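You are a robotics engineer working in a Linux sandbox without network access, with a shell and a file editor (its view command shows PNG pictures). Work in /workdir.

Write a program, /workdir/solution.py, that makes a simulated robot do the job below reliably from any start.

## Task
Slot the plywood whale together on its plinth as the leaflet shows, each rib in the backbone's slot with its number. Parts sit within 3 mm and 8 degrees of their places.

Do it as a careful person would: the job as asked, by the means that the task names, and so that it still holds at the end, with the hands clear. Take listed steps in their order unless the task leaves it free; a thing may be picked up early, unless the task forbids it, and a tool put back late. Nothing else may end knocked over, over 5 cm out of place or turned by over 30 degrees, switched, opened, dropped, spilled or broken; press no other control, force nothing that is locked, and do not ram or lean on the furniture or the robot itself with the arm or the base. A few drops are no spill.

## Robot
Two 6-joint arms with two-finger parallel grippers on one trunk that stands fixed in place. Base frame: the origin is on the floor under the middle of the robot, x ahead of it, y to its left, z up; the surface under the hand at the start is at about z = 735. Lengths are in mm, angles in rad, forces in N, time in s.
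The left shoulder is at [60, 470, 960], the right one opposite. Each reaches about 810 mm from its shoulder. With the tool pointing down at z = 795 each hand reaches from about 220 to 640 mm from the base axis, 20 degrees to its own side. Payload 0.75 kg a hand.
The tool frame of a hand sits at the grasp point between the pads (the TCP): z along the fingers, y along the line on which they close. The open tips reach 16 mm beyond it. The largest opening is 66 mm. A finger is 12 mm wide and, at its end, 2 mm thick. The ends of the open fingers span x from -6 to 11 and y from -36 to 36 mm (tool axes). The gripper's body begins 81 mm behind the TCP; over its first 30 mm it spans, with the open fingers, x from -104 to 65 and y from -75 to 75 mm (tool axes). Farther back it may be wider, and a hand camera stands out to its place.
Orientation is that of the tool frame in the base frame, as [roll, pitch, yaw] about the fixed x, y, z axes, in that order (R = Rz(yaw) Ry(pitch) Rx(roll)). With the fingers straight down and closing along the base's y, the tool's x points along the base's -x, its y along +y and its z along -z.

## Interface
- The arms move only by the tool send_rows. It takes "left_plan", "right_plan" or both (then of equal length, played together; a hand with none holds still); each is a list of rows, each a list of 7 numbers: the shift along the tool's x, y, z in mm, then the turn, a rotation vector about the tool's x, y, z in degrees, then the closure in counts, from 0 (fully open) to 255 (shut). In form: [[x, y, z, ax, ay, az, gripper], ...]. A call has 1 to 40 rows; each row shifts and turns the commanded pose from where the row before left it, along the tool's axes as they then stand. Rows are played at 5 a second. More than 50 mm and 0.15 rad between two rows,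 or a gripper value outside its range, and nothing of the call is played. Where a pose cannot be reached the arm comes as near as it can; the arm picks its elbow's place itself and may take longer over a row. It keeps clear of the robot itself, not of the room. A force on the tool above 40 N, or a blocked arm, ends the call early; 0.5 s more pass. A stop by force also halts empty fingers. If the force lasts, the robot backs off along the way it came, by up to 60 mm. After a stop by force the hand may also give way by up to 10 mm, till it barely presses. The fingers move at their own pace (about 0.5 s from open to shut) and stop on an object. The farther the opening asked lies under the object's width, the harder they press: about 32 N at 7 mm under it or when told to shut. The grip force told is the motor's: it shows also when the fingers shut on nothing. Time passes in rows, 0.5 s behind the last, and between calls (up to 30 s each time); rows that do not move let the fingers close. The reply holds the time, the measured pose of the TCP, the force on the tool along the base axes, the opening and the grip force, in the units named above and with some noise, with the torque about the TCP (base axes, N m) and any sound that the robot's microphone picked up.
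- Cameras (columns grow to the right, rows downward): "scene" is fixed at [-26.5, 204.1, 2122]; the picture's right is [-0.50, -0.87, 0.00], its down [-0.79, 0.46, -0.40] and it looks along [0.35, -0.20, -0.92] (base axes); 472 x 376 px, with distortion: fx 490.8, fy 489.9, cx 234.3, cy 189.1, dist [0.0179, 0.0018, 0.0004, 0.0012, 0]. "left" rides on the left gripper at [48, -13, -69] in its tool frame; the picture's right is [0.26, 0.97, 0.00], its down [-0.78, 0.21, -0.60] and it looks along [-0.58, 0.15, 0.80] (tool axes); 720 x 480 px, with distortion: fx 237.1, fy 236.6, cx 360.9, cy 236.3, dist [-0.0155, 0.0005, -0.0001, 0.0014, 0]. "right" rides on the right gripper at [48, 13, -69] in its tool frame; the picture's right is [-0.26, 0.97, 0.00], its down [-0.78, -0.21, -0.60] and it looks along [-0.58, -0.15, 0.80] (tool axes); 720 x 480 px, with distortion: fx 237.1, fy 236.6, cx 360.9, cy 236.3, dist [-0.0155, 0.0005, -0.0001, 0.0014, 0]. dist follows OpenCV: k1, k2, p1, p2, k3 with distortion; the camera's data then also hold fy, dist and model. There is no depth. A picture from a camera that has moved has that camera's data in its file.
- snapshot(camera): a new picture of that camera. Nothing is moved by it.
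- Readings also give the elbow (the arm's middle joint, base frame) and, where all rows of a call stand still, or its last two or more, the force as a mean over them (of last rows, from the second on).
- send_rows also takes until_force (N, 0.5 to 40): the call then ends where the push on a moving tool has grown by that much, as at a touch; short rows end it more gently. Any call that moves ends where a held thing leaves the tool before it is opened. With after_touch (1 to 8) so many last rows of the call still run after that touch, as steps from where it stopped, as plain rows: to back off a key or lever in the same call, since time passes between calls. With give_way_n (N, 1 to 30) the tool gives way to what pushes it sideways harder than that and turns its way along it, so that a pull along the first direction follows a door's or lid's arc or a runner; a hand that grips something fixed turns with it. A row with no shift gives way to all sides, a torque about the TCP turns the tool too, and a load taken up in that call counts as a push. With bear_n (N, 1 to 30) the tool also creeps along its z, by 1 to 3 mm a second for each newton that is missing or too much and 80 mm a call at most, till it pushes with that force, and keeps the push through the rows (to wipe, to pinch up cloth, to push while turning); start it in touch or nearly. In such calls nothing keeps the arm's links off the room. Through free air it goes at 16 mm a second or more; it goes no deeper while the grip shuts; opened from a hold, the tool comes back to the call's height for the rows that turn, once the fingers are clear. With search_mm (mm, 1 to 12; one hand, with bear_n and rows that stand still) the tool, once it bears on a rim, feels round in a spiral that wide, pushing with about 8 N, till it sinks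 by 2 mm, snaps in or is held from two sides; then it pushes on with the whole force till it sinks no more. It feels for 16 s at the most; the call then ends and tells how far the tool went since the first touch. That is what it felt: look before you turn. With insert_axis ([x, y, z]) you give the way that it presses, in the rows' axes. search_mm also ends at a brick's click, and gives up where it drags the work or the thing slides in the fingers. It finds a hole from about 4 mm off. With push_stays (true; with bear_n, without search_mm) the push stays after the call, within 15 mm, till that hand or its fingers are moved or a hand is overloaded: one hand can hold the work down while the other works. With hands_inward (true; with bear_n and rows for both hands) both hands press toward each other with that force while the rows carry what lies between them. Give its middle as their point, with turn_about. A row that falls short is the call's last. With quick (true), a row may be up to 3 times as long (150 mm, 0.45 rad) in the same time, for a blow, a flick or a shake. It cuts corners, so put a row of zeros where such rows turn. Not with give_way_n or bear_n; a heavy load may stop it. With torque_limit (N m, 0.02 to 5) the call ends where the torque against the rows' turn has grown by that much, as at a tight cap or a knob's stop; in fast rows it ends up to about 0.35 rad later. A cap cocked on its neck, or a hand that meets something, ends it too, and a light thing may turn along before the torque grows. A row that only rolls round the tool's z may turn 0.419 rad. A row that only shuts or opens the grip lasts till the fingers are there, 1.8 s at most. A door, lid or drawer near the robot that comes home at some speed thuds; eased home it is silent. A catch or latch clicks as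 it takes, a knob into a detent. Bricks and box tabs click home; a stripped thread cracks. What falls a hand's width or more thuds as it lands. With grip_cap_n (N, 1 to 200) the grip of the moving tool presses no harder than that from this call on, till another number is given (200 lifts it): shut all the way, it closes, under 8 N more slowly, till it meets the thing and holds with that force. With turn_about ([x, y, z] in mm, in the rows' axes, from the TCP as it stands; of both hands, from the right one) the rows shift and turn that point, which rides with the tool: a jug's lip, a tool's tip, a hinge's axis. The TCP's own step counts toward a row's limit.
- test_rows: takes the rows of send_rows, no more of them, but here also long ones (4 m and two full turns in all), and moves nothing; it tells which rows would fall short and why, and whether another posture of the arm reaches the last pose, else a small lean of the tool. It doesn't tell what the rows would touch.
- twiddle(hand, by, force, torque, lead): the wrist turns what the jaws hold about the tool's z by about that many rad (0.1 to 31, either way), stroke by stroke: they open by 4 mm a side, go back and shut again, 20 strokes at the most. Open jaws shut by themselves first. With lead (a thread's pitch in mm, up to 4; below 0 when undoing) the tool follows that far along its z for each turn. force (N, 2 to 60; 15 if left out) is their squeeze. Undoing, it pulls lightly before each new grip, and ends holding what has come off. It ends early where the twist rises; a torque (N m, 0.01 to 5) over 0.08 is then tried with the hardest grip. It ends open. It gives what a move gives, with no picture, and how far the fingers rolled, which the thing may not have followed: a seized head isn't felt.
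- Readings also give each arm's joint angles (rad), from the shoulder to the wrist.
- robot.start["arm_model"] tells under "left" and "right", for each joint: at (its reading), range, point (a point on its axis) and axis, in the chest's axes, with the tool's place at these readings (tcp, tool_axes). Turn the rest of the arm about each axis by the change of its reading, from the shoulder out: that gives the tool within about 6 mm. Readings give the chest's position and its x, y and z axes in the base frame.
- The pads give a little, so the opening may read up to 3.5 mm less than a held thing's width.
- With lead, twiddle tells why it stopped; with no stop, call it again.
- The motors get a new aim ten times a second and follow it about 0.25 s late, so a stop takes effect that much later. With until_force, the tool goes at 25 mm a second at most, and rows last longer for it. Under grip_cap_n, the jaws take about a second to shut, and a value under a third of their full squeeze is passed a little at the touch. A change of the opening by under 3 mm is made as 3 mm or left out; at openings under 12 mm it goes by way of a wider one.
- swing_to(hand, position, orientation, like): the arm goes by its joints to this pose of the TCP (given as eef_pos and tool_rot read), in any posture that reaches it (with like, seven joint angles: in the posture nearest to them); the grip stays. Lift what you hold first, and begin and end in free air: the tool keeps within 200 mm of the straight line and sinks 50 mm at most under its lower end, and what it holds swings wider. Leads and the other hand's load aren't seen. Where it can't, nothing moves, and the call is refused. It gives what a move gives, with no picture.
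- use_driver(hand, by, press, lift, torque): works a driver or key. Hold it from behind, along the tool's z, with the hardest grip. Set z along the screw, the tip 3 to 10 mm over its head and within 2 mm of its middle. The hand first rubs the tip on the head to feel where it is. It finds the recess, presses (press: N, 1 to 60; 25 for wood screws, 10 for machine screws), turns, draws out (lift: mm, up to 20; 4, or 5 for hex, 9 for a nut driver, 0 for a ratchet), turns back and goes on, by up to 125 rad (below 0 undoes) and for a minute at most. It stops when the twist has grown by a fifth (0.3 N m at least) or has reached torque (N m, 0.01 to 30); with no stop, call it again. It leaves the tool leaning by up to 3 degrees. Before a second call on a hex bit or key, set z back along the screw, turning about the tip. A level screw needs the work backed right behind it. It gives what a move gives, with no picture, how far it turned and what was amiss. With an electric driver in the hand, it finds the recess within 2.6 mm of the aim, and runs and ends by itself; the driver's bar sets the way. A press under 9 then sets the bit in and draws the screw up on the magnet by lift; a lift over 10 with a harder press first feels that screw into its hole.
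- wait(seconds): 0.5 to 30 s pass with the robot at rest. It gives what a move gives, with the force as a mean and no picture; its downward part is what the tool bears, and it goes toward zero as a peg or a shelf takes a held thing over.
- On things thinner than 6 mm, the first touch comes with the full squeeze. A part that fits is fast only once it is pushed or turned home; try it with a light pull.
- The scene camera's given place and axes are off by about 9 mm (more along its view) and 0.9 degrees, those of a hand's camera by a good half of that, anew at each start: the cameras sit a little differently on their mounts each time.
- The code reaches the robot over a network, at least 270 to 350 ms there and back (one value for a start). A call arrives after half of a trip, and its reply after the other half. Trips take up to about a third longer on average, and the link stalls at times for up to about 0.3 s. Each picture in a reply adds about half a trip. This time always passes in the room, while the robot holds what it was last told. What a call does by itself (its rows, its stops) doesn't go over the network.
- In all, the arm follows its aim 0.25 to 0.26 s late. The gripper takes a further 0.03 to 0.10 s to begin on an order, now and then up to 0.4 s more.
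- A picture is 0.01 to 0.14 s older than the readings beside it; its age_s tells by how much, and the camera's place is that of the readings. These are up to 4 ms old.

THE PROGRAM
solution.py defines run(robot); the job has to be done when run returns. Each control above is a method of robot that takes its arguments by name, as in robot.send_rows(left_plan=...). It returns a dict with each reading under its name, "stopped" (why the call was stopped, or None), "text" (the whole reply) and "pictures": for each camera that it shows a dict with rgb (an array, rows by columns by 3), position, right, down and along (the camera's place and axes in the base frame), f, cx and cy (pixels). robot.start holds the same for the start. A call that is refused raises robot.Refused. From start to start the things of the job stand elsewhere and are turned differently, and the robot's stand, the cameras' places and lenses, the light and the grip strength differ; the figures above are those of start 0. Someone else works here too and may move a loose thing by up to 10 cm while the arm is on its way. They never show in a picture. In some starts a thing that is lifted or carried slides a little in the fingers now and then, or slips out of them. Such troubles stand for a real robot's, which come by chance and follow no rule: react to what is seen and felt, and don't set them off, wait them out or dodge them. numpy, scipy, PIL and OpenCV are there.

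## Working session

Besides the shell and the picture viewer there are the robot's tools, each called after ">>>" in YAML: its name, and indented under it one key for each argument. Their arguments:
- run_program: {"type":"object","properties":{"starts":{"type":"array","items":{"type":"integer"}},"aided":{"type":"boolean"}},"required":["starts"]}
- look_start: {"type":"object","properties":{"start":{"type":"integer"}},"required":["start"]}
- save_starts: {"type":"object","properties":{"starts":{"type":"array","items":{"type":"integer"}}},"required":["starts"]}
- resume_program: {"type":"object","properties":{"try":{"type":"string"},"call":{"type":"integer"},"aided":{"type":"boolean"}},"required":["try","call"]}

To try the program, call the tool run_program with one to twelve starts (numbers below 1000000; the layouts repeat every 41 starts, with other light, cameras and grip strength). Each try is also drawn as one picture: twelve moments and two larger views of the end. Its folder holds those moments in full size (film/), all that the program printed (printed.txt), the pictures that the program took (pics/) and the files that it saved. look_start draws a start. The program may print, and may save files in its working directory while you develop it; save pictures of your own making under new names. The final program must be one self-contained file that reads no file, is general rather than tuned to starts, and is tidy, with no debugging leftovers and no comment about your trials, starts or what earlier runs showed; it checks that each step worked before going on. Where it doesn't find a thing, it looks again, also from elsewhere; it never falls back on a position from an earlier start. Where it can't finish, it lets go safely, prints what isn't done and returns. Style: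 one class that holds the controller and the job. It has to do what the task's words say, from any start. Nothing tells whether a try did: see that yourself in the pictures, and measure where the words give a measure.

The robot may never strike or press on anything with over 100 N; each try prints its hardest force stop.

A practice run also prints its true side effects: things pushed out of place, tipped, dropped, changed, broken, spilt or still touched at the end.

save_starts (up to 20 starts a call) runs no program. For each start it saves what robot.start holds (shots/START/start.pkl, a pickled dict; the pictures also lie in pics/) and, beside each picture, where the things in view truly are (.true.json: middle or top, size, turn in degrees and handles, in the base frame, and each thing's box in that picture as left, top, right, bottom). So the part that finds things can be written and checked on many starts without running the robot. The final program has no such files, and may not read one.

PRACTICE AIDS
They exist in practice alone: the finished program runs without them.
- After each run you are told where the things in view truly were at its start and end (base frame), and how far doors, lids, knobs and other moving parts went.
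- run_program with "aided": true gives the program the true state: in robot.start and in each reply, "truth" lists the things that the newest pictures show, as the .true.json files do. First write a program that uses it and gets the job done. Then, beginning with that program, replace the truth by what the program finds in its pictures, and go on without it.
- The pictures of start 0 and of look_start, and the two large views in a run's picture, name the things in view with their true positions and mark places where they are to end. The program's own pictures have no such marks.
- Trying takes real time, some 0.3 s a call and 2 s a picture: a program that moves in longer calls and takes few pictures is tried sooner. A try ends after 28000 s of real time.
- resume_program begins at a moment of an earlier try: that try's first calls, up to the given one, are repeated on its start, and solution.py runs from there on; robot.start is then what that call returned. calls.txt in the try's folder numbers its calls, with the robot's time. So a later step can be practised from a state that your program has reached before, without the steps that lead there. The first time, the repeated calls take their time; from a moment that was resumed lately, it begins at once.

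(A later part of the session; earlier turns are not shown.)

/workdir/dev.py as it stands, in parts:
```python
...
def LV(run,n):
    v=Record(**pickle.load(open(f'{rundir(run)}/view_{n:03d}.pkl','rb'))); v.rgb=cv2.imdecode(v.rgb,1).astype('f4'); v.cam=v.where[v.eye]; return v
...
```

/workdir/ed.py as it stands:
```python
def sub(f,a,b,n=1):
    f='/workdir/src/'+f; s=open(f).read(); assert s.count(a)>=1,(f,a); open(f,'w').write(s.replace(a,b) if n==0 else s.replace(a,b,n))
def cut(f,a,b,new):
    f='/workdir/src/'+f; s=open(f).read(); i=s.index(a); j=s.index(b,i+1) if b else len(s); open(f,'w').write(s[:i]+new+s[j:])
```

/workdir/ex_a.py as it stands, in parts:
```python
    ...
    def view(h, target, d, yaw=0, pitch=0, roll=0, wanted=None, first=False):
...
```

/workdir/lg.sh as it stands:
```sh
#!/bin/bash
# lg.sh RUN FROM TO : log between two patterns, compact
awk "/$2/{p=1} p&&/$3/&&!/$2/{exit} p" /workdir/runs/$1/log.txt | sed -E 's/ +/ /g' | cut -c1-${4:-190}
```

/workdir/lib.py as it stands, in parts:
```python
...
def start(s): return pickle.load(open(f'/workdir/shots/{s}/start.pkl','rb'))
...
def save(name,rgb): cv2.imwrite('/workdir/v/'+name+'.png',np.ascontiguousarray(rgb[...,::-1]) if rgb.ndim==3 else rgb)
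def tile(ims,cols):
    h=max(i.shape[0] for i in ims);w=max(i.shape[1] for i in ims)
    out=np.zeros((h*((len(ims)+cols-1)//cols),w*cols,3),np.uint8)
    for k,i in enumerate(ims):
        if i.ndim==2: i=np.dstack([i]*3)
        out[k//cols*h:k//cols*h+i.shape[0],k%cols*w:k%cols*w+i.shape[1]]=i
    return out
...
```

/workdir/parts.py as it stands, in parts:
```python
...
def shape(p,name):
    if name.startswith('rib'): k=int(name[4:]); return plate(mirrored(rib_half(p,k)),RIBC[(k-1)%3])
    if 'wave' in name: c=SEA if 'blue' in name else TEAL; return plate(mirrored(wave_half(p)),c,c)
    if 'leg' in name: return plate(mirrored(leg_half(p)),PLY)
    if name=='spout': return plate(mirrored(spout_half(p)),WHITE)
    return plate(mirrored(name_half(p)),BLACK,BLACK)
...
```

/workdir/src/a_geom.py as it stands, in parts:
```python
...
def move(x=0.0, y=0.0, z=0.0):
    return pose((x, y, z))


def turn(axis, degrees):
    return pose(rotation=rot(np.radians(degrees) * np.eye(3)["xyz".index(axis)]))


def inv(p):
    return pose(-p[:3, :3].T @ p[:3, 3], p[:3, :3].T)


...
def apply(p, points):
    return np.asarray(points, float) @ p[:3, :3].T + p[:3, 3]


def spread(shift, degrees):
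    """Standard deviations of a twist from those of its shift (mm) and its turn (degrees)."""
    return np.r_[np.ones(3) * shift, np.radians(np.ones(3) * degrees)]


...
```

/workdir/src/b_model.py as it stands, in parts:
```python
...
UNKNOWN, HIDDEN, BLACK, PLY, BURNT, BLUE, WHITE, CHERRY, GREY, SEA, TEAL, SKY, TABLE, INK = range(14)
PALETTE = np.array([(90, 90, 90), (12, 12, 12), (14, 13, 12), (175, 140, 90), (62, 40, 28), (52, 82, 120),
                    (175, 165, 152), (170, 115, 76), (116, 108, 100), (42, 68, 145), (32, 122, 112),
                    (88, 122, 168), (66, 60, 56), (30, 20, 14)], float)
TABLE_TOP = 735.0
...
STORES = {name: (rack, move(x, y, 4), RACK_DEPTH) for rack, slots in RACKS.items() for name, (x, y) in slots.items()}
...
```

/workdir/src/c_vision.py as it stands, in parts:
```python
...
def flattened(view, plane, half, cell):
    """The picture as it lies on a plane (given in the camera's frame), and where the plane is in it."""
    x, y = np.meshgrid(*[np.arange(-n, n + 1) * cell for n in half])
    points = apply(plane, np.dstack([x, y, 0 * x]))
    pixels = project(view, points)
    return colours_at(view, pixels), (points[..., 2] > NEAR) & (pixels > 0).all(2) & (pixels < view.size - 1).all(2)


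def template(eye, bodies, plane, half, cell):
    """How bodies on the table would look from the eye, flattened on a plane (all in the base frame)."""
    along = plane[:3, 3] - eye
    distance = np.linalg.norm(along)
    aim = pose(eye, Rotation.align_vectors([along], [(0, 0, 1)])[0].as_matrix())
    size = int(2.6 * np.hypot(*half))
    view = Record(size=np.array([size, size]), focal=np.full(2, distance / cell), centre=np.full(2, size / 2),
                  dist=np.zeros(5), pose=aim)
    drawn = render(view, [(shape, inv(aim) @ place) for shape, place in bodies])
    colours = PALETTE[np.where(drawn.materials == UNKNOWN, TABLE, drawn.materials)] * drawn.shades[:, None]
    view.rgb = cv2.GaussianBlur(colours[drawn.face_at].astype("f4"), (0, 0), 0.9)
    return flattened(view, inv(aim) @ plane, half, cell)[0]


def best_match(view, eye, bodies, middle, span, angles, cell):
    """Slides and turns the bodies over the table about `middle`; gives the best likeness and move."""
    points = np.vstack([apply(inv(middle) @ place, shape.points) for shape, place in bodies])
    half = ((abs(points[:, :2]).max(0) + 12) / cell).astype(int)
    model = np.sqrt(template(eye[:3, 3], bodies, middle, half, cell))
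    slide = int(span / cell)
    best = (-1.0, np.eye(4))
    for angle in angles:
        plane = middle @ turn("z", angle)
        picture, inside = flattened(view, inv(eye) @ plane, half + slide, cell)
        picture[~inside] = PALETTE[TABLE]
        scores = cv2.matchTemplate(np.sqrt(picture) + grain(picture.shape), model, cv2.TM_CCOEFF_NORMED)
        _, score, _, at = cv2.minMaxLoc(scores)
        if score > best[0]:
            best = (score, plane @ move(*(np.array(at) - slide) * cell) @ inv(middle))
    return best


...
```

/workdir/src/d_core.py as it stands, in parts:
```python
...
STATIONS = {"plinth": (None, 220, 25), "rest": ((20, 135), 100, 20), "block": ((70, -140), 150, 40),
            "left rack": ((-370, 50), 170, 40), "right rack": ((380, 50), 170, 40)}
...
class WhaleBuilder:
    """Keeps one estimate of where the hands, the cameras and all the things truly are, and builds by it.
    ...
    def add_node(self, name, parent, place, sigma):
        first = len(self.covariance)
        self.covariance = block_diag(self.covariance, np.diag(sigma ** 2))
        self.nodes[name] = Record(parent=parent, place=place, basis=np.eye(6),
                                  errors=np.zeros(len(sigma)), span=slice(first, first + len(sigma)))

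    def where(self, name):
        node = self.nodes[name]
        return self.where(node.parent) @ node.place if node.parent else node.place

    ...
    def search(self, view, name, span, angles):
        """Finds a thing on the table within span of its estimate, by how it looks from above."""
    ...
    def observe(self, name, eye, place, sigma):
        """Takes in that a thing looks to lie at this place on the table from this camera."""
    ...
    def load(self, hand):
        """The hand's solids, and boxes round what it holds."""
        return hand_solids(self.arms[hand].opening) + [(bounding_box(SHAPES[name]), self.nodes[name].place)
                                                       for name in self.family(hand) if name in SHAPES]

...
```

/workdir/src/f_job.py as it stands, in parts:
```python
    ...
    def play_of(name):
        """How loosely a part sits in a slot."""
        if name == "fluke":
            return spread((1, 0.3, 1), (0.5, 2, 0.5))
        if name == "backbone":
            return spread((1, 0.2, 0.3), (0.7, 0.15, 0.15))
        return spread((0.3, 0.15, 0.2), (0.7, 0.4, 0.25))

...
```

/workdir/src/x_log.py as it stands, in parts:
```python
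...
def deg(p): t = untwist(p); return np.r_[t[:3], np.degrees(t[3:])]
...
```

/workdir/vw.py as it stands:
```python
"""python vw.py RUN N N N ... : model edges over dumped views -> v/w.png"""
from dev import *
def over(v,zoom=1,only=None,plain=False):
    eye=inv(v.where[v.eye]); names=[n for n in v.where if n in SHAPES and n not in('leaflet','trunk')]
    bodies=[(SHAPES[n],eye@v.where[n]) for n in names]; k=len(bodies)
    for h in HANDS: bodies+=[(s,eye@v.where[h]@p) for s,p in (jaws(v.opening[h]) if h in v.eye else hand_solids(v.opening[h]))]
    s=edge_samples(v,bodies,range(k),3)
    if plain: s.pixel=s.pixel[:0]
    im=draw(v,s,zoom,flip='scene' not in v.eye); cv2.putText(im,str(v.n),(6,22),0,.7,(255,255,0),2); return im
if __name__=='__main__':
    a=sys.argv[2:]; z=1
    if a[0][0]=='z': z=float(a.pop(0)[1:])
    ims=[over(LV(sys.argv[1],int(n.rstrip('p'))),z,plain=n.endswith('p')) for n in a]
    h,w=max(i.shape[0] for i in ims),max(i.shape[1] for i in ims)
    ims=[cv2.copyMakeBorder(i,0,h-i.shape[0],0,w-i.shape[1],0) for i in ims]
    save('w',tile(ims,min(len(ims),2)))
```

View /workdir/v/w.png

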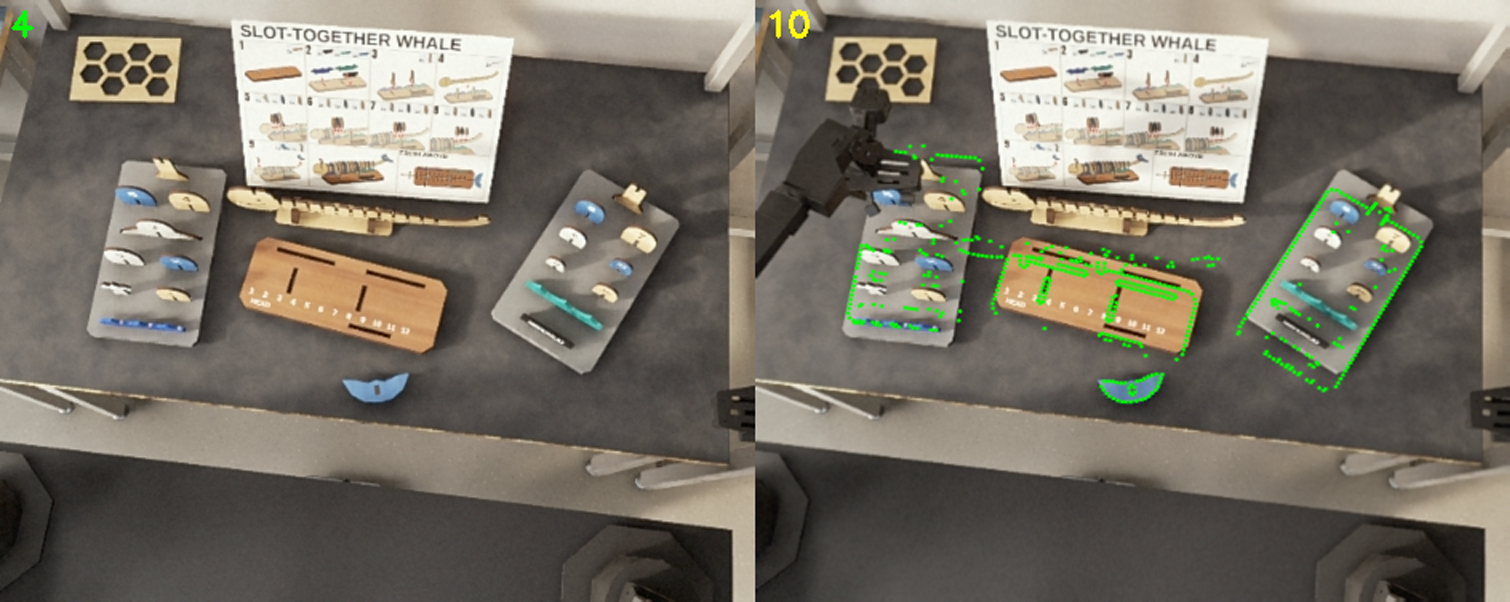

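```bash
cd /workdir && export OMP_NUM_THREADS=1; for d in runs/019_* runs/018_*; do echo $d $(grep found $d/log.txt | sed -E 's/found ([a-z ]+) ([0-9.]+).*/\1 \2/'); done; cat > t4.py <<'E'
from vw import *
def builder(s):
    class R: start=pickle.load(open(f'/workdir/shots/{s}/start.pkl','rb'))
    return WhaleBuilder(R)
b=builder(3); view=LV('019_start3',4); ims=[]
import builtins
_bm=best_match
def best_match(view, eye, bodies, middle, span, angles, cell):
    r=_bm(view, eye, bodies, middle, span, angles, cell)
    if span>20:
        points = np.vstack([apply(inv(middle) @ place, shape.points) for shape, place in bodies]); half = ((abs(points[:, :2]).max(0) + 12) / cell).astype(int)
        m=template(eye[:3, 3], bodies, middle, half, cell); p=flattened(view, inv(eye)@middle, half+int(span/cell), cell)[0]
        im=np.zeros((260,460,3),'u1'); im[:p.shape[0],:p.shape[1]]=p[:260,:460]; im[:m.shape[0],-m.shape[1]:]=m; ims.append(im); print(r[0],cell)
    return r
WhaleBuilder.search.__globals__['best_match']=best_match
for name, (guess, span, angle) in STATIONS.items():
    place = b.where("plinth") @ move(*guess) if guess else move(460, 20, TABLE_TOP) @ turn("z", -90)
    b.add_node(name, None, place, spread((span, span, 0), (0, 0, angle)))
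    for part, (store, spot, _) in STORES.items():
        if store == name: b.add_node(part, name, spot, b.play_of(part))
    score, place = b.search(view, name, span, np.arange(-angle, angle + 1, 5))
    b.observe(name, view.eye, place, spread(4, 2)); print(name,score,deg(place),deg(b.where(name)))
save('w',tile(ims,3))
E
python t4.py
```

```text
runs/019_start12 plinth 0.8 rest 0.65 block 0.82 left rack 0.65 right rack 0.73
runs/019_start2 plinth 0.81 rest 0.5 block 0.81 left rack 0.34 right rack 0.6
runs/019_start3 plinth 0.83 rest 0.43 block 0.84 left rack 0.26 right rack 0.33
runs/019_start4 plinth 0.81 rest 0.58 block 0.83 left rack 0.53 right rack 0.67
runs/019_start7 plinth 0.82 rest 0.47 block 0.83 left rack 0.38 right rack 0.5
runs/019_start8 plinth 0.84 rest 0.56 block 0.81 left rack 0.45 right rack 0.67
runs/018_start0 plinth 0.81 rest 0.68 block 0.73 left rack 0.65 right rack 0.69
runs/018_start2 plinth 0.8 rest 0.88 block 0.81 left rack 0.56 right rack 0.75
runs/018_start8 plinth 0.84 rest 0.85 block 0.8 left rack 0.69 right rack 0.76
0.7987756729125977 2.7042909805018582
plinth 0.8262585401535034 [ 517.34  -28.56  735.     -0.     -0.   -100.  ] [516.7  -27.91 735.    -0.    -0.   -99.98]
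0.40518105030059814 2.738120325817984
rest 0.42706871032714844 [575.22 -22.01 735.     0.     0.   -89.98] [578.79 -24.79 735.    -0.    -0.   -90.04]
0.8498840928077698 2.637162827821005
block 0.8373415470123291 [ 361.79 -103.96  735.      0.      0.    -77.04] [ 361.97 -103.39  735.      0.      0.    -77.05]
0.2709001898765564 2.9002812929633244
left rack 0.2553209066390991 [596.5  293.64 735.    -0.    -0.   -90.05] [597.16 294.11 735.    -0.    -0.   -90.05]
0.34681469202041626 2.7464428360175486
right rack 0.3341350555419922 [ 571.04 -422.75  735.     -0.     -0.   -118.55] [ 569.97 -422.58  735.     -0.     -0.   -118.55]
```

View /workdir/v/w.png

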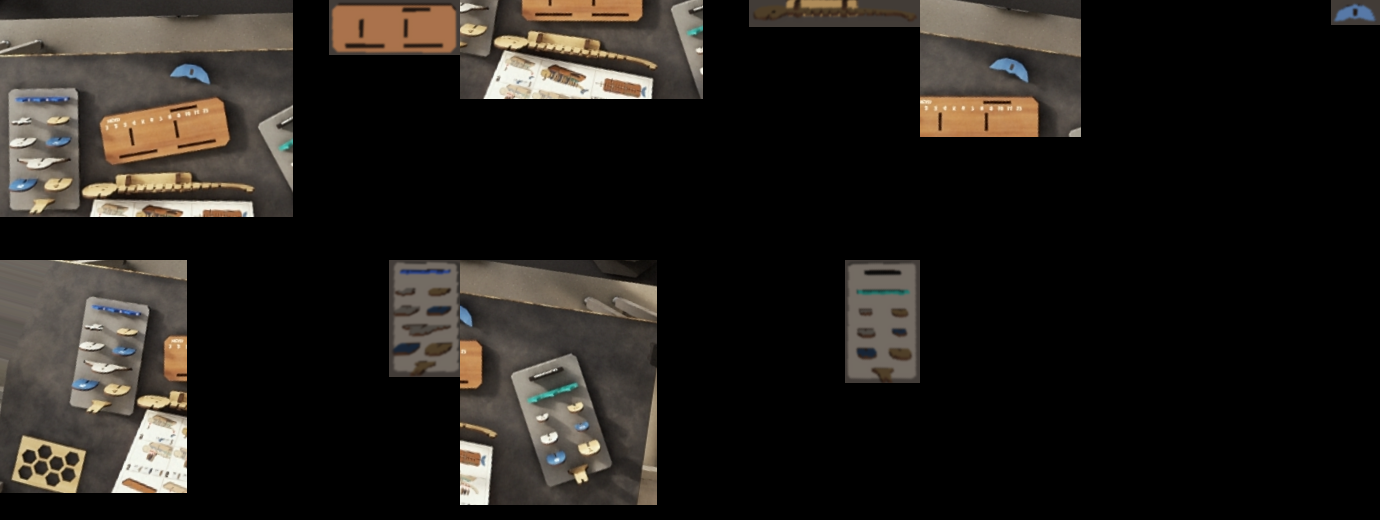

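```bash
cd /workdir && export OMP_NUM_THREADS=1; cat shots/3/pics/000_scene.true.json | head -c 900; echo; python - <<'E'
import pickle
W=pickle.load(open('worlds.pkl','rb')); print(type(W), list(W)[:50] if isinstance(W,dict) else len(W)); w=W[3]; print(type(w), list(w)[:30] if isinstance(w,dict) else w)
E
cat pl.py
```

```text
{"time_s": 0.0, "things": [{"name": "slotted plinth", "centre": [485.0, -2.0, 745.0], "size": [330.0, 126.0, 20.0], "yaw": -99.0, "tilt": 0, "foot_top_z": [735.0, 755.0], "box": [150, 148, 279, 221]}, {"name": "plywood leg", "centre": [662.0, 321.0, 782.0], "size": [56.0, 6.0, 86.0], "yaw": -90.0, "tilt": 0, "foot_top_z": [739.0, 825.0], "box": [95, 97, 118, 113]}, {"name": "plywood leg", "centre": [697.0, -462.0, 782.0], "size": [56.0, 6.0, 86.0], "yaw": -117.0, "tilt": 0, "foot_top_z": [739.0, 825.0], "box": [382, 113, 405, 133]}, {"name": "blue wave", "centre": [392.0, 319.0, 757.0], "size": [140.0, 6.0, 36.0], "yaw": -90.0, "tilt": 0, "foot_top_z": [739.0, 775.0], "box": [62, 199, 116, 208]}, {"name": "teal wave", "centre": [505.0, -364.0, 757.0], "size": [140.0, 6.0, 36.0], "yaw": -117.0, "tilt": 0, "foot_top_z": [739.0, 775.0], "box": [328, 175, 377, 206]}, {"name": "black name pla
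<class 'dict'> [0, 1, 2, 3, 4, 5, 6, 7, 8, 9, 10, 11, 12, 13, 14, 15, 16, 17, 18, 19]
<class 'dict'> ['plinth', 'rest', 'block', 'leaflet', 'left rack', 'right rack']
from dev import *
import time
W=pickle.load(open('worlds.pkl','rb'))
class R: pass
def world(s):
    r=R(); r.start=start(s); b=WhaleBuilder(r)
    for n,p in W[s].items():
        if n=='leaflet': p=W[s]['rest']@move(0,28)
        b.add_node(n,None,level(p,735),np.zeros(6))
    for part,(store,spot,_) in STORES.items(): b.add_node(part,store,spot,np.zeros(6))
    return b
def gname(g):
    p=g.tool@PAD; z=p[:3,2]
    return ('F%d'%round(np.degrees(np.arctan2(-z[0],-z[2]))) if g.width==6 else 'E%d'%round(np.degrees(np.arctan2(z[1],-z[2]))))+'@%d,%d'%(p[0,3],p[2,3])
if __name__=='__main__':
    if len(sys.argv)<2: print({n:len(g) for n,g in GRASPS.items()})
    for s in map(int,sys.argv[1:]):
        b=world(s); t=time.time(); out=[]
        for name in SEATS:
            try:
                chain,turned=b.plan(name)
                if b.plan_cost>5 or len(chain)>1: out.append(f"{name}[{b.plan_cost:.0f}] "+'>'.join(h[0]+gname(g) for h,g,_ in chain))
            except Trouble as e: out.append('!!!'+name); turned=np.eye(4)
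            b.nodes[name].parent=SEATS[name][0]; b.nodes[name].place=SEATS[name][1]@turned
        print(s,round(time.time()-t),' | '.join(out),flush=True)
```

```bash
cd /workdir && export OMP_NUM_THREADS=1; cat > t4.py <<'E'
from vw import *
W=pickle.load(open('worlds.pkl','rb')); G=WhaleBuilder.search.__globals__
def builder(s):
    class R: start=pickle.load(open(f'/workdir/shots/{s}/start.pkl','rb'))
    return WhaleBuilder(R)
src=open('src/c_vision.py').read(); src=src[src.index('def template'):]
def variant(shade,chroma,hp):
    s=src.replace('* drawn.shades[:, None]',f'* (1-{shade}*(1-drawn.shades[:, None]))').replace('np.sqrt(template','feat(template').replace('np.sqrt(picture)','feat(picture)')
    def feat(p):
        p=np.sqrt(p); m=p.mean(2,keepdims=True); 
        g=m-hp*cv2.GaussianBlur(m,(0,0),8)[...,None]
        return (g+chroma*(p-m)).astype('f4')
    G['feat']=feat; exec(s,G)
cases=[(int(r.split('start')[1]),LV(r,4)) for r in ('019_start3','019_start2','019_start7','019_start8','019_start4','019_start12','018_start0')]
for var in ((0,1,0),(0,2.5,0),(.3,2.5,0),(0,4,0),(0,2.5,.7)):
    variant(*var); print(var)
    S=[];E=[]
    for s,view in cases:
        b=builder(s); sc=[];er=[]
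        for name, (guess, span, angle) in STATIONS.items():
            place = b.where("plinth") @ move(*guess) if guess else move(460, 20, TABLE_TOP) @ turn("z", -90)
            b.add_node(name, None, place, spread((span, span, 0), (0, 0, angle)))
            for part, (store, spot, _) in STORES.items():
                if store == name: b.add_node(part, name, spot, b.play_of(part))
            score, place = b.search(view, name, span, np.arange(-angle, angle + 1, 5))
            b.observe(name, view.eye, place, spread(4, 2)); sc.append(score)
            er.append(np.linalg.norm((inv(b.where('plinth'))@place-inv(W[s]['plinth'])@W[s][name])[:2,3]))
        S.append(sc);E.append(er)
    print('  min',np.min(S,0),'mean',np.mean(S,0),'err',np.max(E,0))
E
python t4.py
```

```text
(0, 1, 0)
  min [0.78 0.68 0.73 0.57 0.58] mean [0.81 0.77 0.81 0.65 0.69] err [ 1.18  4.92  4.11 10.32 14.47]
(0, 2.5, 0)
  min [0.8  0.7  0.78 0.62 0.62] mean [0.81 0.8  0.84 0.7  0.73] err [ 1.18  5.74  3.69 13.2  16.22]
(0.3, 2.5, 0)
  min [0.8  0.66 0.79 0.56 0.56] mean [0.81 0.79 0.85 0.69 0.73] err [ 1.18  5.74  3.69 10.95 12.22]
(0, 4, 0)
  min [0.78 0.72 0.84 0.71 0.69] mean [0.81 0.84 0.88 0.77 0.77] err [ 1.18  6.08  3.91 10.95 13.43]
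(0, 2.5, 0.7)
  min [0.78 0.67 0.79 0.67 0.64] mean [0.8  0.78 0.84 0.72 0.72] err [ 1.18  6.08  3.91 12.74 16.22]
```

```bash
cd /workdir && export OMP_NUM_THREADS=1; python - <<'E'
from ed import *
sub('c_vision.py','''colours = PALETTE[np.where(drawn.materials == UNKNOWN, TABLE, drawn.materials)] * drawn.shades[:, None]''','''colours = PALETTE[np.where(drawn.materials == UNKNOWN, TABLE, drawn.materials)]''')
sub('c_vision.py','model = np.sqrt(template(','model = vivid(template(')
sub('c_vision.py','np.sqrt(picture) + grain','vivid(picture) + grain')
sub('c_vision.py','def best_match(','''def vivid(picture):
    """A picture in which hue counts for more than brightness."""
    roots = np.sqrt(picture)
    return 4 * roots - 3 * roots.mean(2, keepdims=True)


def best_match(''')
E
./lg.sh 019_start8 "===== fluke" "Traceback" 170 | cut -c1-200
```

```text
===== fluke [('right', array([ 0. , -0.39, -1.41, -116. , -0. , -0. ]), np.float64(34.44753611972497))]
 > pick right fluke
 > travel right 42.44753611972497
r t 2537.4 at [231.6 -53.3 850.3] lag [ 4 0 -13 15 4 -8] F [1.0, 0.7, 2.8] op 41.6 
 > grip right fluke
 reg 269 right camera fluke:105/107 moved [ 1.91 1.72 -1.57 0.04 -0.08 -0.17]
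 > advance right 15
r t 2539.8 at [227.8 -55.9 838.1] lag [ 3 -4 -11 18 2 -7] F [1.6, 1.6, 3.1] op 41.6 
r t 2541.4 at [226.2 -56.1 821.8] lag [ 2 -1 -8 14 6 -6] F [-0.9, -2.9, 2.1] op 41.6 
r t 2543.2 at [227. -55.6 807.1] lag [ 1 1 -8 13 7 -5] F [-2.8, -2.3, 0.9] op 41.6 
r t 2544.9 at [227.3 -55.2 793.2] lag [ 1 1 -15 14 8 -6] F [0.8, 1.8, 2.4] op 41.6 
 reg 270 right camera fluke:130/134 moved [-0.3 -0.18 -0.74 0.03 -0.08 0.11]
 > advance right 7
r t 2547.1 at [226.9 -56. 789.4] lag [ 1 -2 -10 17 7 -11] F [0.1, 0.4, 2.1] op 41.6 
r t 2548.5 at [227.3 -55.5 784.2] lag [ 1 0 -10 18 7 -12] F [-1.8, -2.7, 2.6] op 41.6 
r t 2550.0 at [227.6 -55.2 780.8] lag [ 0 -4 -7 20 4 -11] F [-0.1, -1.1, 2.6] op 41.6 
 reg 271 right camera fluke:110/156 moved [ 0.08 -0.36 -0.01 0.14 0.03 -0.04]
 > advance right 6
r t 2552.2 at [228.1 -55. 777.3] lag [ 1 -5 -7 22 4 -11] F [-0.2, -0.8, 3.3] op 41.6 
r t 2553.7 at [227.2 -54.4 773.3] lag [ 1 -6 -6 17 2 -6] F [0.6, 1.1, 3.1] op 41.6 
r t 2555.2 at [229.8 -55.1 770.1] lag [ 7 -7 -7 15 5 -5] F [0.0, -1.8, 5.3] op 41.6 
 reg 272 right camera fluke:33/181 moved [-0.01 0.05 0.03 -0.01 -0.01 -0.03]
 reg 272 right camera fluke:56/186 moved [-3.13 0.51 -0.04 0.01 -0. -1.13]
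 reg 272 right camera fluke:57/178 moved [-3.43 1.34 -0.07 0. 0. -2.18]
!! TROUBLE in grip Lost block
```

```bash
cd /workdir && export OMP_NUM_THREADS=1; python vw.py 019_start8 269 270 271 272
```

```text
(no output)
```

View /workdir/v/w.png

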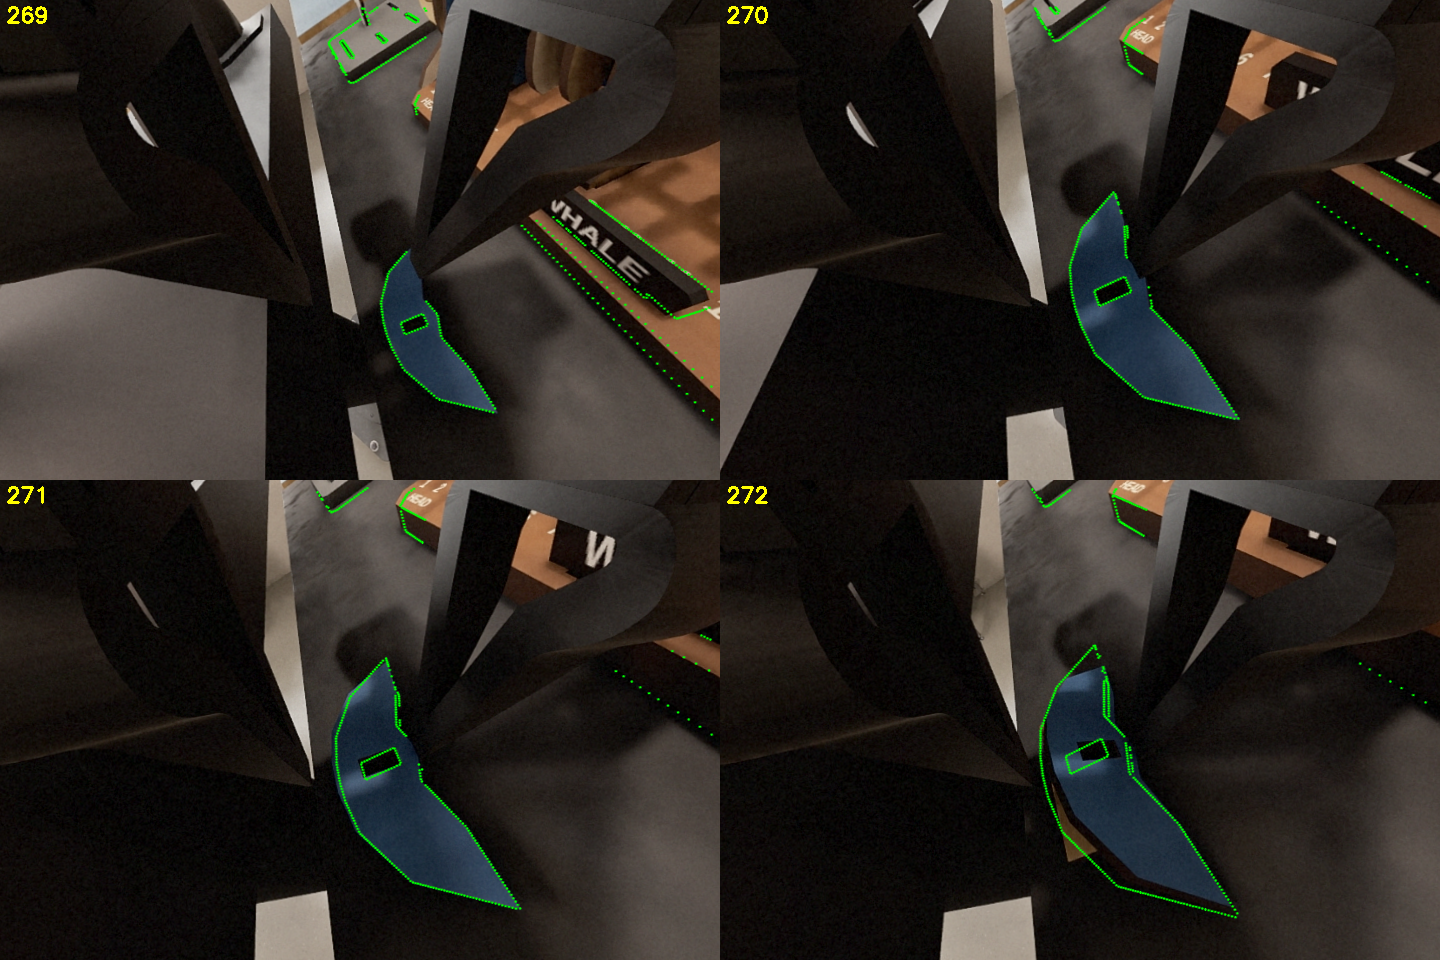

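```bash
cd /workdir && wc -l src/*.py && cat src/a_geom.py
```

```text
  297 src/a_geom.py
  235 src/b_model.py
  287 src/c_vision.py
  330 src/d_core.py
   83 src/e_plan.py
  284 src/f_job.py
   52 src/x_log.py
 1568 total
from functools import lru_cache
from heapq import heappop, heappush
from itertools import product
from types import SimpleNamespace as Record

import cv2
import numpy as np
from scipy.linalg import block_diag
from scipy.optimize import least_squares
from scipy.spatial.transform import Rotation


# ---------------------------------------------------------------- poses (4 x 4 matrices, mm)

def rot(vector):
    """Rotation matrix of a rotation vector (rad)."""
    return cv2.Rodrigues(np.array(vector, float))[0]


def rotvec(matrix):
    return Rotation.from_matrix(matrix[:3, :3]).as_rotvec()


def pose(shift=(0, 0, 0), rotation=None):
    out = np.eye(4)
    out[:3, 3] = shift
    if rotation is not None:
        out[:3, :3] = rotation
    return out


def move(x=0.0, y=0.0, z=0.0):
    return pose((x, y, z))


def turn(axis, degrees):
    return pose(rotation=rot(np.radians(degrees) * np.eye(3)["xyz".index(axis)]))


def inv(p):
    return pose(-p[:3, :3].T @ p[:3, 3], p[:3, :3].T)


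def twist(six):
    """Pose of a shift (mm) and a rotation vector (rad)."""
    return pose(six[:3], rot(six[3:]))


def untwist(p):
    return np.r_[p[:3, 3], rotvec(p)]


def adjoint(p):
    """Turns a twist in the axes of p into the same twist in the axes that p is given in."""
    out = np.zeros((6, 6))
    out[:3, :3] = out[3:, 3:] = p[:3, :3]
    out[:3, 3:] = np.cross(p[:3, 3], p[:3, :3].T).T
    return out


def between(a, b, share):
    return pose(a[:3, 3] + share * (b[:3, 3] - a[:3, 3]), a[:3, :3] @ rot(share * rotvec(inv(a) @ b)))


def apart(a, b):
    """How far two poses differ, in mm at a hand's length from their origin."""
    return np.linalg.norm(untwist(inv(a) @ b) * (1, 1, 1, 150, 150, 150))


def apply(p, points):
    return np.asarray(points, float) @ p[:3, :3].T + p[:3, 3]


def spread(shift, degrees):
    """Standard deviations of a twist from those of its shift (mm) and its turn (degrees)."""
    return np.r_[np.ones(3) * shift, np.radians(np.ones(3) * degrees)]


def heading(p):
    """Direction of a pose's x axis on the table, in degrees."""
    return np.degrees(np.arctan2(p[1, 0], p[0, 0]))


def level(p, z):
    """The upright pose at height z that is nearest to p."""
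    return move(p[0, 3], p[1, 3], z) @ turn("z", heading(p))


DOWN = turn("y", 180)


def facing(target, distance, yaw=0.0, pitch=0.0, roll=0.0):
    """Tool pose that points at the target from a distance: straight down unless pitched or rolled."""
    return move(*target) @ turn("z", yaw) @ turn("y", -pitch) @ turn("x", roll) @ DOWN @ move(z=-distance)


# ---------------------------------------------------------------- arm kinematics

def arm_geometry(model, chest):
    """Link lengths of an arm: waist, shoulder, elbow and a wrist whose three axes meet."""
    shoulder, elbow, wrist, tcp = apply(chest, [*np.array(model["point"])[[1, 3, 5]], model["tcp"]])
    upper = np.linalg.norm(elbow - shoulder)
    return Record(shoulder=shoulder, upper=upper, fore=np.linalg.norm(wrist - elbow),
                  hand=np.linalg.norm(tcp - wrist), limits=np.delete(model["range"], 2, 0),
                  crook=np.arccos((elbow - shoulder)[2] / upper) - model["at"][1])


def joint_frames(arm, joints):
    """The frame behind each joint, and last the tool's."""
    waist, shoulder, elbow, roll, pitch, spin = np.degrees(joints)
    crook = np.degrees(arm.crook)
    frames = [move(*arm.shoulder) @ turn("z", -waist)]
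    for link in (turn("y", shoulder + crook), move(z=arm.upper) @ turn("y", elbow - crook),
                 move(z=arm.fore) @ turn("z", -roll), turn("y", pitch), turn("z", -spin), move(z=arm.hand)):
        frames.append(frames[-1] @ link)
    return frames


def tool_at(arm, joints):
    return joint_frames(arm, joints)[-1]


def wrist_offset(arm, tool):
    return tool[:3, 3] - arm.hand * tool[:3, 2] - arm.shoulder


def joints_for(arm, tool):
    """Joint angles for a tool pose; the arm stretches toward one that is too far."""
    x, y, z = offset = wrist_offset(arm, tool)
    far = np.linalg.norm(offset)
    bend = np.arccos(np.clip((far ** 2 - arm.upper ** 2 - arm.fore ** 2) / (2 * arm.upper * arm.fore), -1, 1))
    waist = -np.arctan2(y, x)
    slope = np.arctan2(np.hypot(x, y), z) - np.arctan2(arm.fore * np.sin(bend), arm.upper + arm.fore * np.cos(bend))
    wrist = rot((0, -slope - bend, 0)) @ rot((0, 0, waist)) @ tool[:3, :3]
    return np.array([waist, slope - arm.crook, bend + arm.crook, -np.arctan2(wrist[1, 2], wrist[0, 2]),
                     np.arccos(np.clip(wrist[2, 2], -1, 1)), -np.arctan2(wrist[2, 1], -wrist[2, 0])])


def reach_margin(arm, tool):
    """How far (mm, or hundredths of a radian) a tool pose lies inside what the arm does well."""
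    joints = joints_for(arm, tool)
    room = np.minimum(joints - arm.limits[:, 0], arm.limits[:, 1] - joints)
    far = np.linalg.norm(wrist_offset(arm, tool))
    return min(arm.upper + arm.fore - 4 - far, far - 230, 100 * (room.min() - 0.06), 100 * (joints[4] - 0.3))


def raised(arm, tool, height):
    """A tool pose lifted, and drawn in toward the shoulder if it were out of reach otherwise."""
    tool = move(z=height) @ tool
    x, y, z = wrist_offset(arm, tool)
    keep = min(1, np.sqrt((arm.upper + arm.fore - 4) ** 2 - z * z) / np.hypot(x, y))
    return move(x * (keep - 1), y * (keep - 1)) @ tool


def joint_axes(arm, joints):
    """How the tool twists with each joint."""
    frames = joint_frames(arm, joints)
    axes = [adjoint(inv(frames[-1]) @ frame)[:, axis] for frame, axis in zip(frames, (5, 4, 4, 5, 4, 5))]
    return np.transpose(axes) * (-1, 1, 1, -1, 1, -1)


def true_tool(arm, reading, errors):
    """Where the tool truly is at a reading, and how it twists with each of the arm's errors.

    These are a twist of the tool, a twist of the stand, the joints' zeros and the joints' sag.
    """
    joints = joints_for(arm, reading)
    axes = joint_axes(arm, joints)
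    sag = np.r_[reading[2, :3], np.cross((0, 0, -100), reading[2, :3])] @ axes / 400
    stand = adjoint(inv(reading) @ move(*arm.shoulder))
    bent = inv(tool_at(arm, joints)) @ tool_at(arm, joints + errors[12:18] + sag * errors[18:])
    tool = reading @ twist(stand @ errors[6:12]) @ bent @ twist(errors[:6])
    return tool, np.hstack([np.eye(6), stand, axes, axes * sag])


ARM_ERRORS = np.r_[spread(1.5, 1), spread(1.5, 0.2), 0.01, 0.012, 0.012, 0.05, 0.05, 0.05, np.full(6, 0.01)]

# The soft joints: how far (rad) each trails its aim by friction, what share of that it makes up
# during a call, and how far the aim itself is off at each move.
FRICTION = np.array([0.0035, 0.015, 0.008, 0.0024, 0.0024, 0.0026])
CREEP = np.array([0.14, 0.05, 0.1, 0.1, 0.1, 0.1])
JITTER = spread(0.55, 0.11)


def even_draws(count, size):
    """Normal draws whose mean is exactly zero and whose covariance is exactly one."""
    half = np.linalg.qr(np.random.default_rng(0).normal(size=(count // 2, size)))[0]
    return np.vstack([half, -half]) * np.sqrt(count / 2)


DRAWS = even_draws(80, 18)


def joint_cases(arm, joints):
    """Likely cases of an arm's sag and friction, and of the jitter of a move that ends at these angles."""
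    habits = arm.habits + DRAWS[:, :12] @ np.linalg.cholesky(arm.doubt).T
    axes = joint_axes(arm, joints) / JITTER[:, None]
    jitter = DRAWS[:, 12:] @ axes @ np.linalg.inv(axes.T @ axes + np.eye(6) / 0.04 ** 2)
    return Record(habits=habits, offset=habits[:, :6] + jitter, friction=abs(habits[:, 6:]))


def come_to_rest(cases, joints, commands):
    """Where the joints end in each case, when they start at these angles and are given these commands."""
    for command in commands:
        aim = command + cases.offset
        joints = np.clip(joints, aim - cases.friction, aim + cases.friction)
    return joints + CREEP * (aim - joints)


def learn_habits(arm, path, joints):
    """Corrects an arm's sag and friction by the angles that it has reached in free air.

    The path holds the angles that it started at, and then its commands.
    """
    arm.doubt = arm.doubt + np.diag(np.r_[np.ones(6), 0.02 * FRICTION / FRICTION[1]]) * (
        0.0002 ** 2 + (0.015 * np.linalg.norm(path[-1] - path[0])) ** 2)
    cases = joint_cases(arm, path[-1])
    ends = come_to_rest(cases, path[0], path[1:])
    both = np.cov(np.c_[cases.habits, ends].T, bias=True)
    gain = both[:12, 12:] @ np.linalg.inv(1.2 * both[12:, 12:] + np.eye(6) * 0.0012 ** 2)
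    arm.habits = arm.habits + gain @ (joints - ends.mean(0))
    arm.habits[6:] = np.clip(arm.habits[6:], FRICTION * 0.6, FRICTION * 1.6)
    arm.doubt = arm.doubt - gain @ both[12:, :12]


# ---------------------------------------------------------------- meshes

def mesh(points, faces, materials):
    points = np.array(points, float)
    normals = np.array([np.cross(points[f], np.roll(points[f], -1, 0)).sum(0) for f in faces])
    sides = {}
    for k, face in enumerate(faces):
        for a, b in zip(face, np.roll(face, -1)):
            sides.setdefault((min(a, b), max(a, b)), []).append(k)
    return Record(points=points, faces=[np.array(f) for f in faces], materials=np.array(materials),
                  normals=normals / np.linalg.norm(normals, axis=1)[:, None],
                  first=np.array([f[0] for f in faces]), edges=np.array(list(sides)),
                  edge_faces=np.array([(s[0], s[-1]) for s in sides.values()]))


def edge_points(shape, spacing):
    a, b = shape.points[shape.edges.T]
    return np.vstack([np.linspace(p, q, int(np.linalg.norm(q - p) / spacing) + 1, endpoint=False) for p, q in zip(a, b)])


def gap(shape, points):
    """Least distance of points from a convex mesh (or a little less); negative if one is inside."""
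    offsets = np.einsum("ij,ij->i", shape.normals, shape.points[shape.first])
    return (shape.normals @ points.T - offsets[:, None]).max(0).min(initial=np.inf)


def anticlockwise(outline):
    outline = np.array(outline, float)
    return outline if cv2.contourArea(outline.astype("f4"), True) > 0 else outline[::-1]


def loft(low, high, cap, rim, marks=()):
    """Solid between two outlines in space; marks are (outline, material) patches upon it."""
    n = len(low)
    points = [*low, *high]
    faces = [list(range(n - 1, -1, -1)), list(range(n, 2 * n))]
    faces += [[k, (k + 1) % n, n + (k + 1) % n, n + k] for k in range(n)]
    materials = [cap, cap] + [rim] * n
    for outline, material in marks:
        faces.append(list(range(len(points), len(points) + len(outline))))
        points += list(outline)
        materials.append(material)
    return mesh(points, faces, materials)


def slab(outline, low, high, cap, rim, marks=(), frame=np.eye(4)):
    """An outline in x and y drawn out along z, with flat marks on both faces."""
    def at(shape, z):
        return apply(frame, np.c_[anticlockwise(shape), np.full(len(shape), z)])
    patches = [(at(shape, high + 0.05), material) for shape, material in marks]
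    patches += [(at(shape, low - 0.05)[::-1], material) for shape, material in marks]
    return loft(at(outline, low), at(outline, high), cap, rim, patches)


def joined(*shapes):
    starts = np.cumsum([0] + [len(shape.points) for shape in shapes])
    return mesh(np.vstack([shape.points for shape in shapes]),
                [face + start for shape, start in zip(shapes, starts) for face in shape.faces],
                np.concatenate([shape.materials for shape in shapes]))


def box(x0, x1, y0, y1, corner=0.0):
    if not corner:
        return [(x0, y0), (x1, y0), (x1, y1), (x0, y1)]
    return [(x0 + corner, y0), (x1 - corner, y0), (x1, y0 + corner), (x1, y1 - corner),
            (x1 - corner, y1), (x0 + corner, y1), (x0, y1 - corner), (x0, y0 + corner)]


def mirrored(half):
    """A whole outline from its right half."""
    return list(half) + [(-x, y) for x, y in reversed(half) if x]
```

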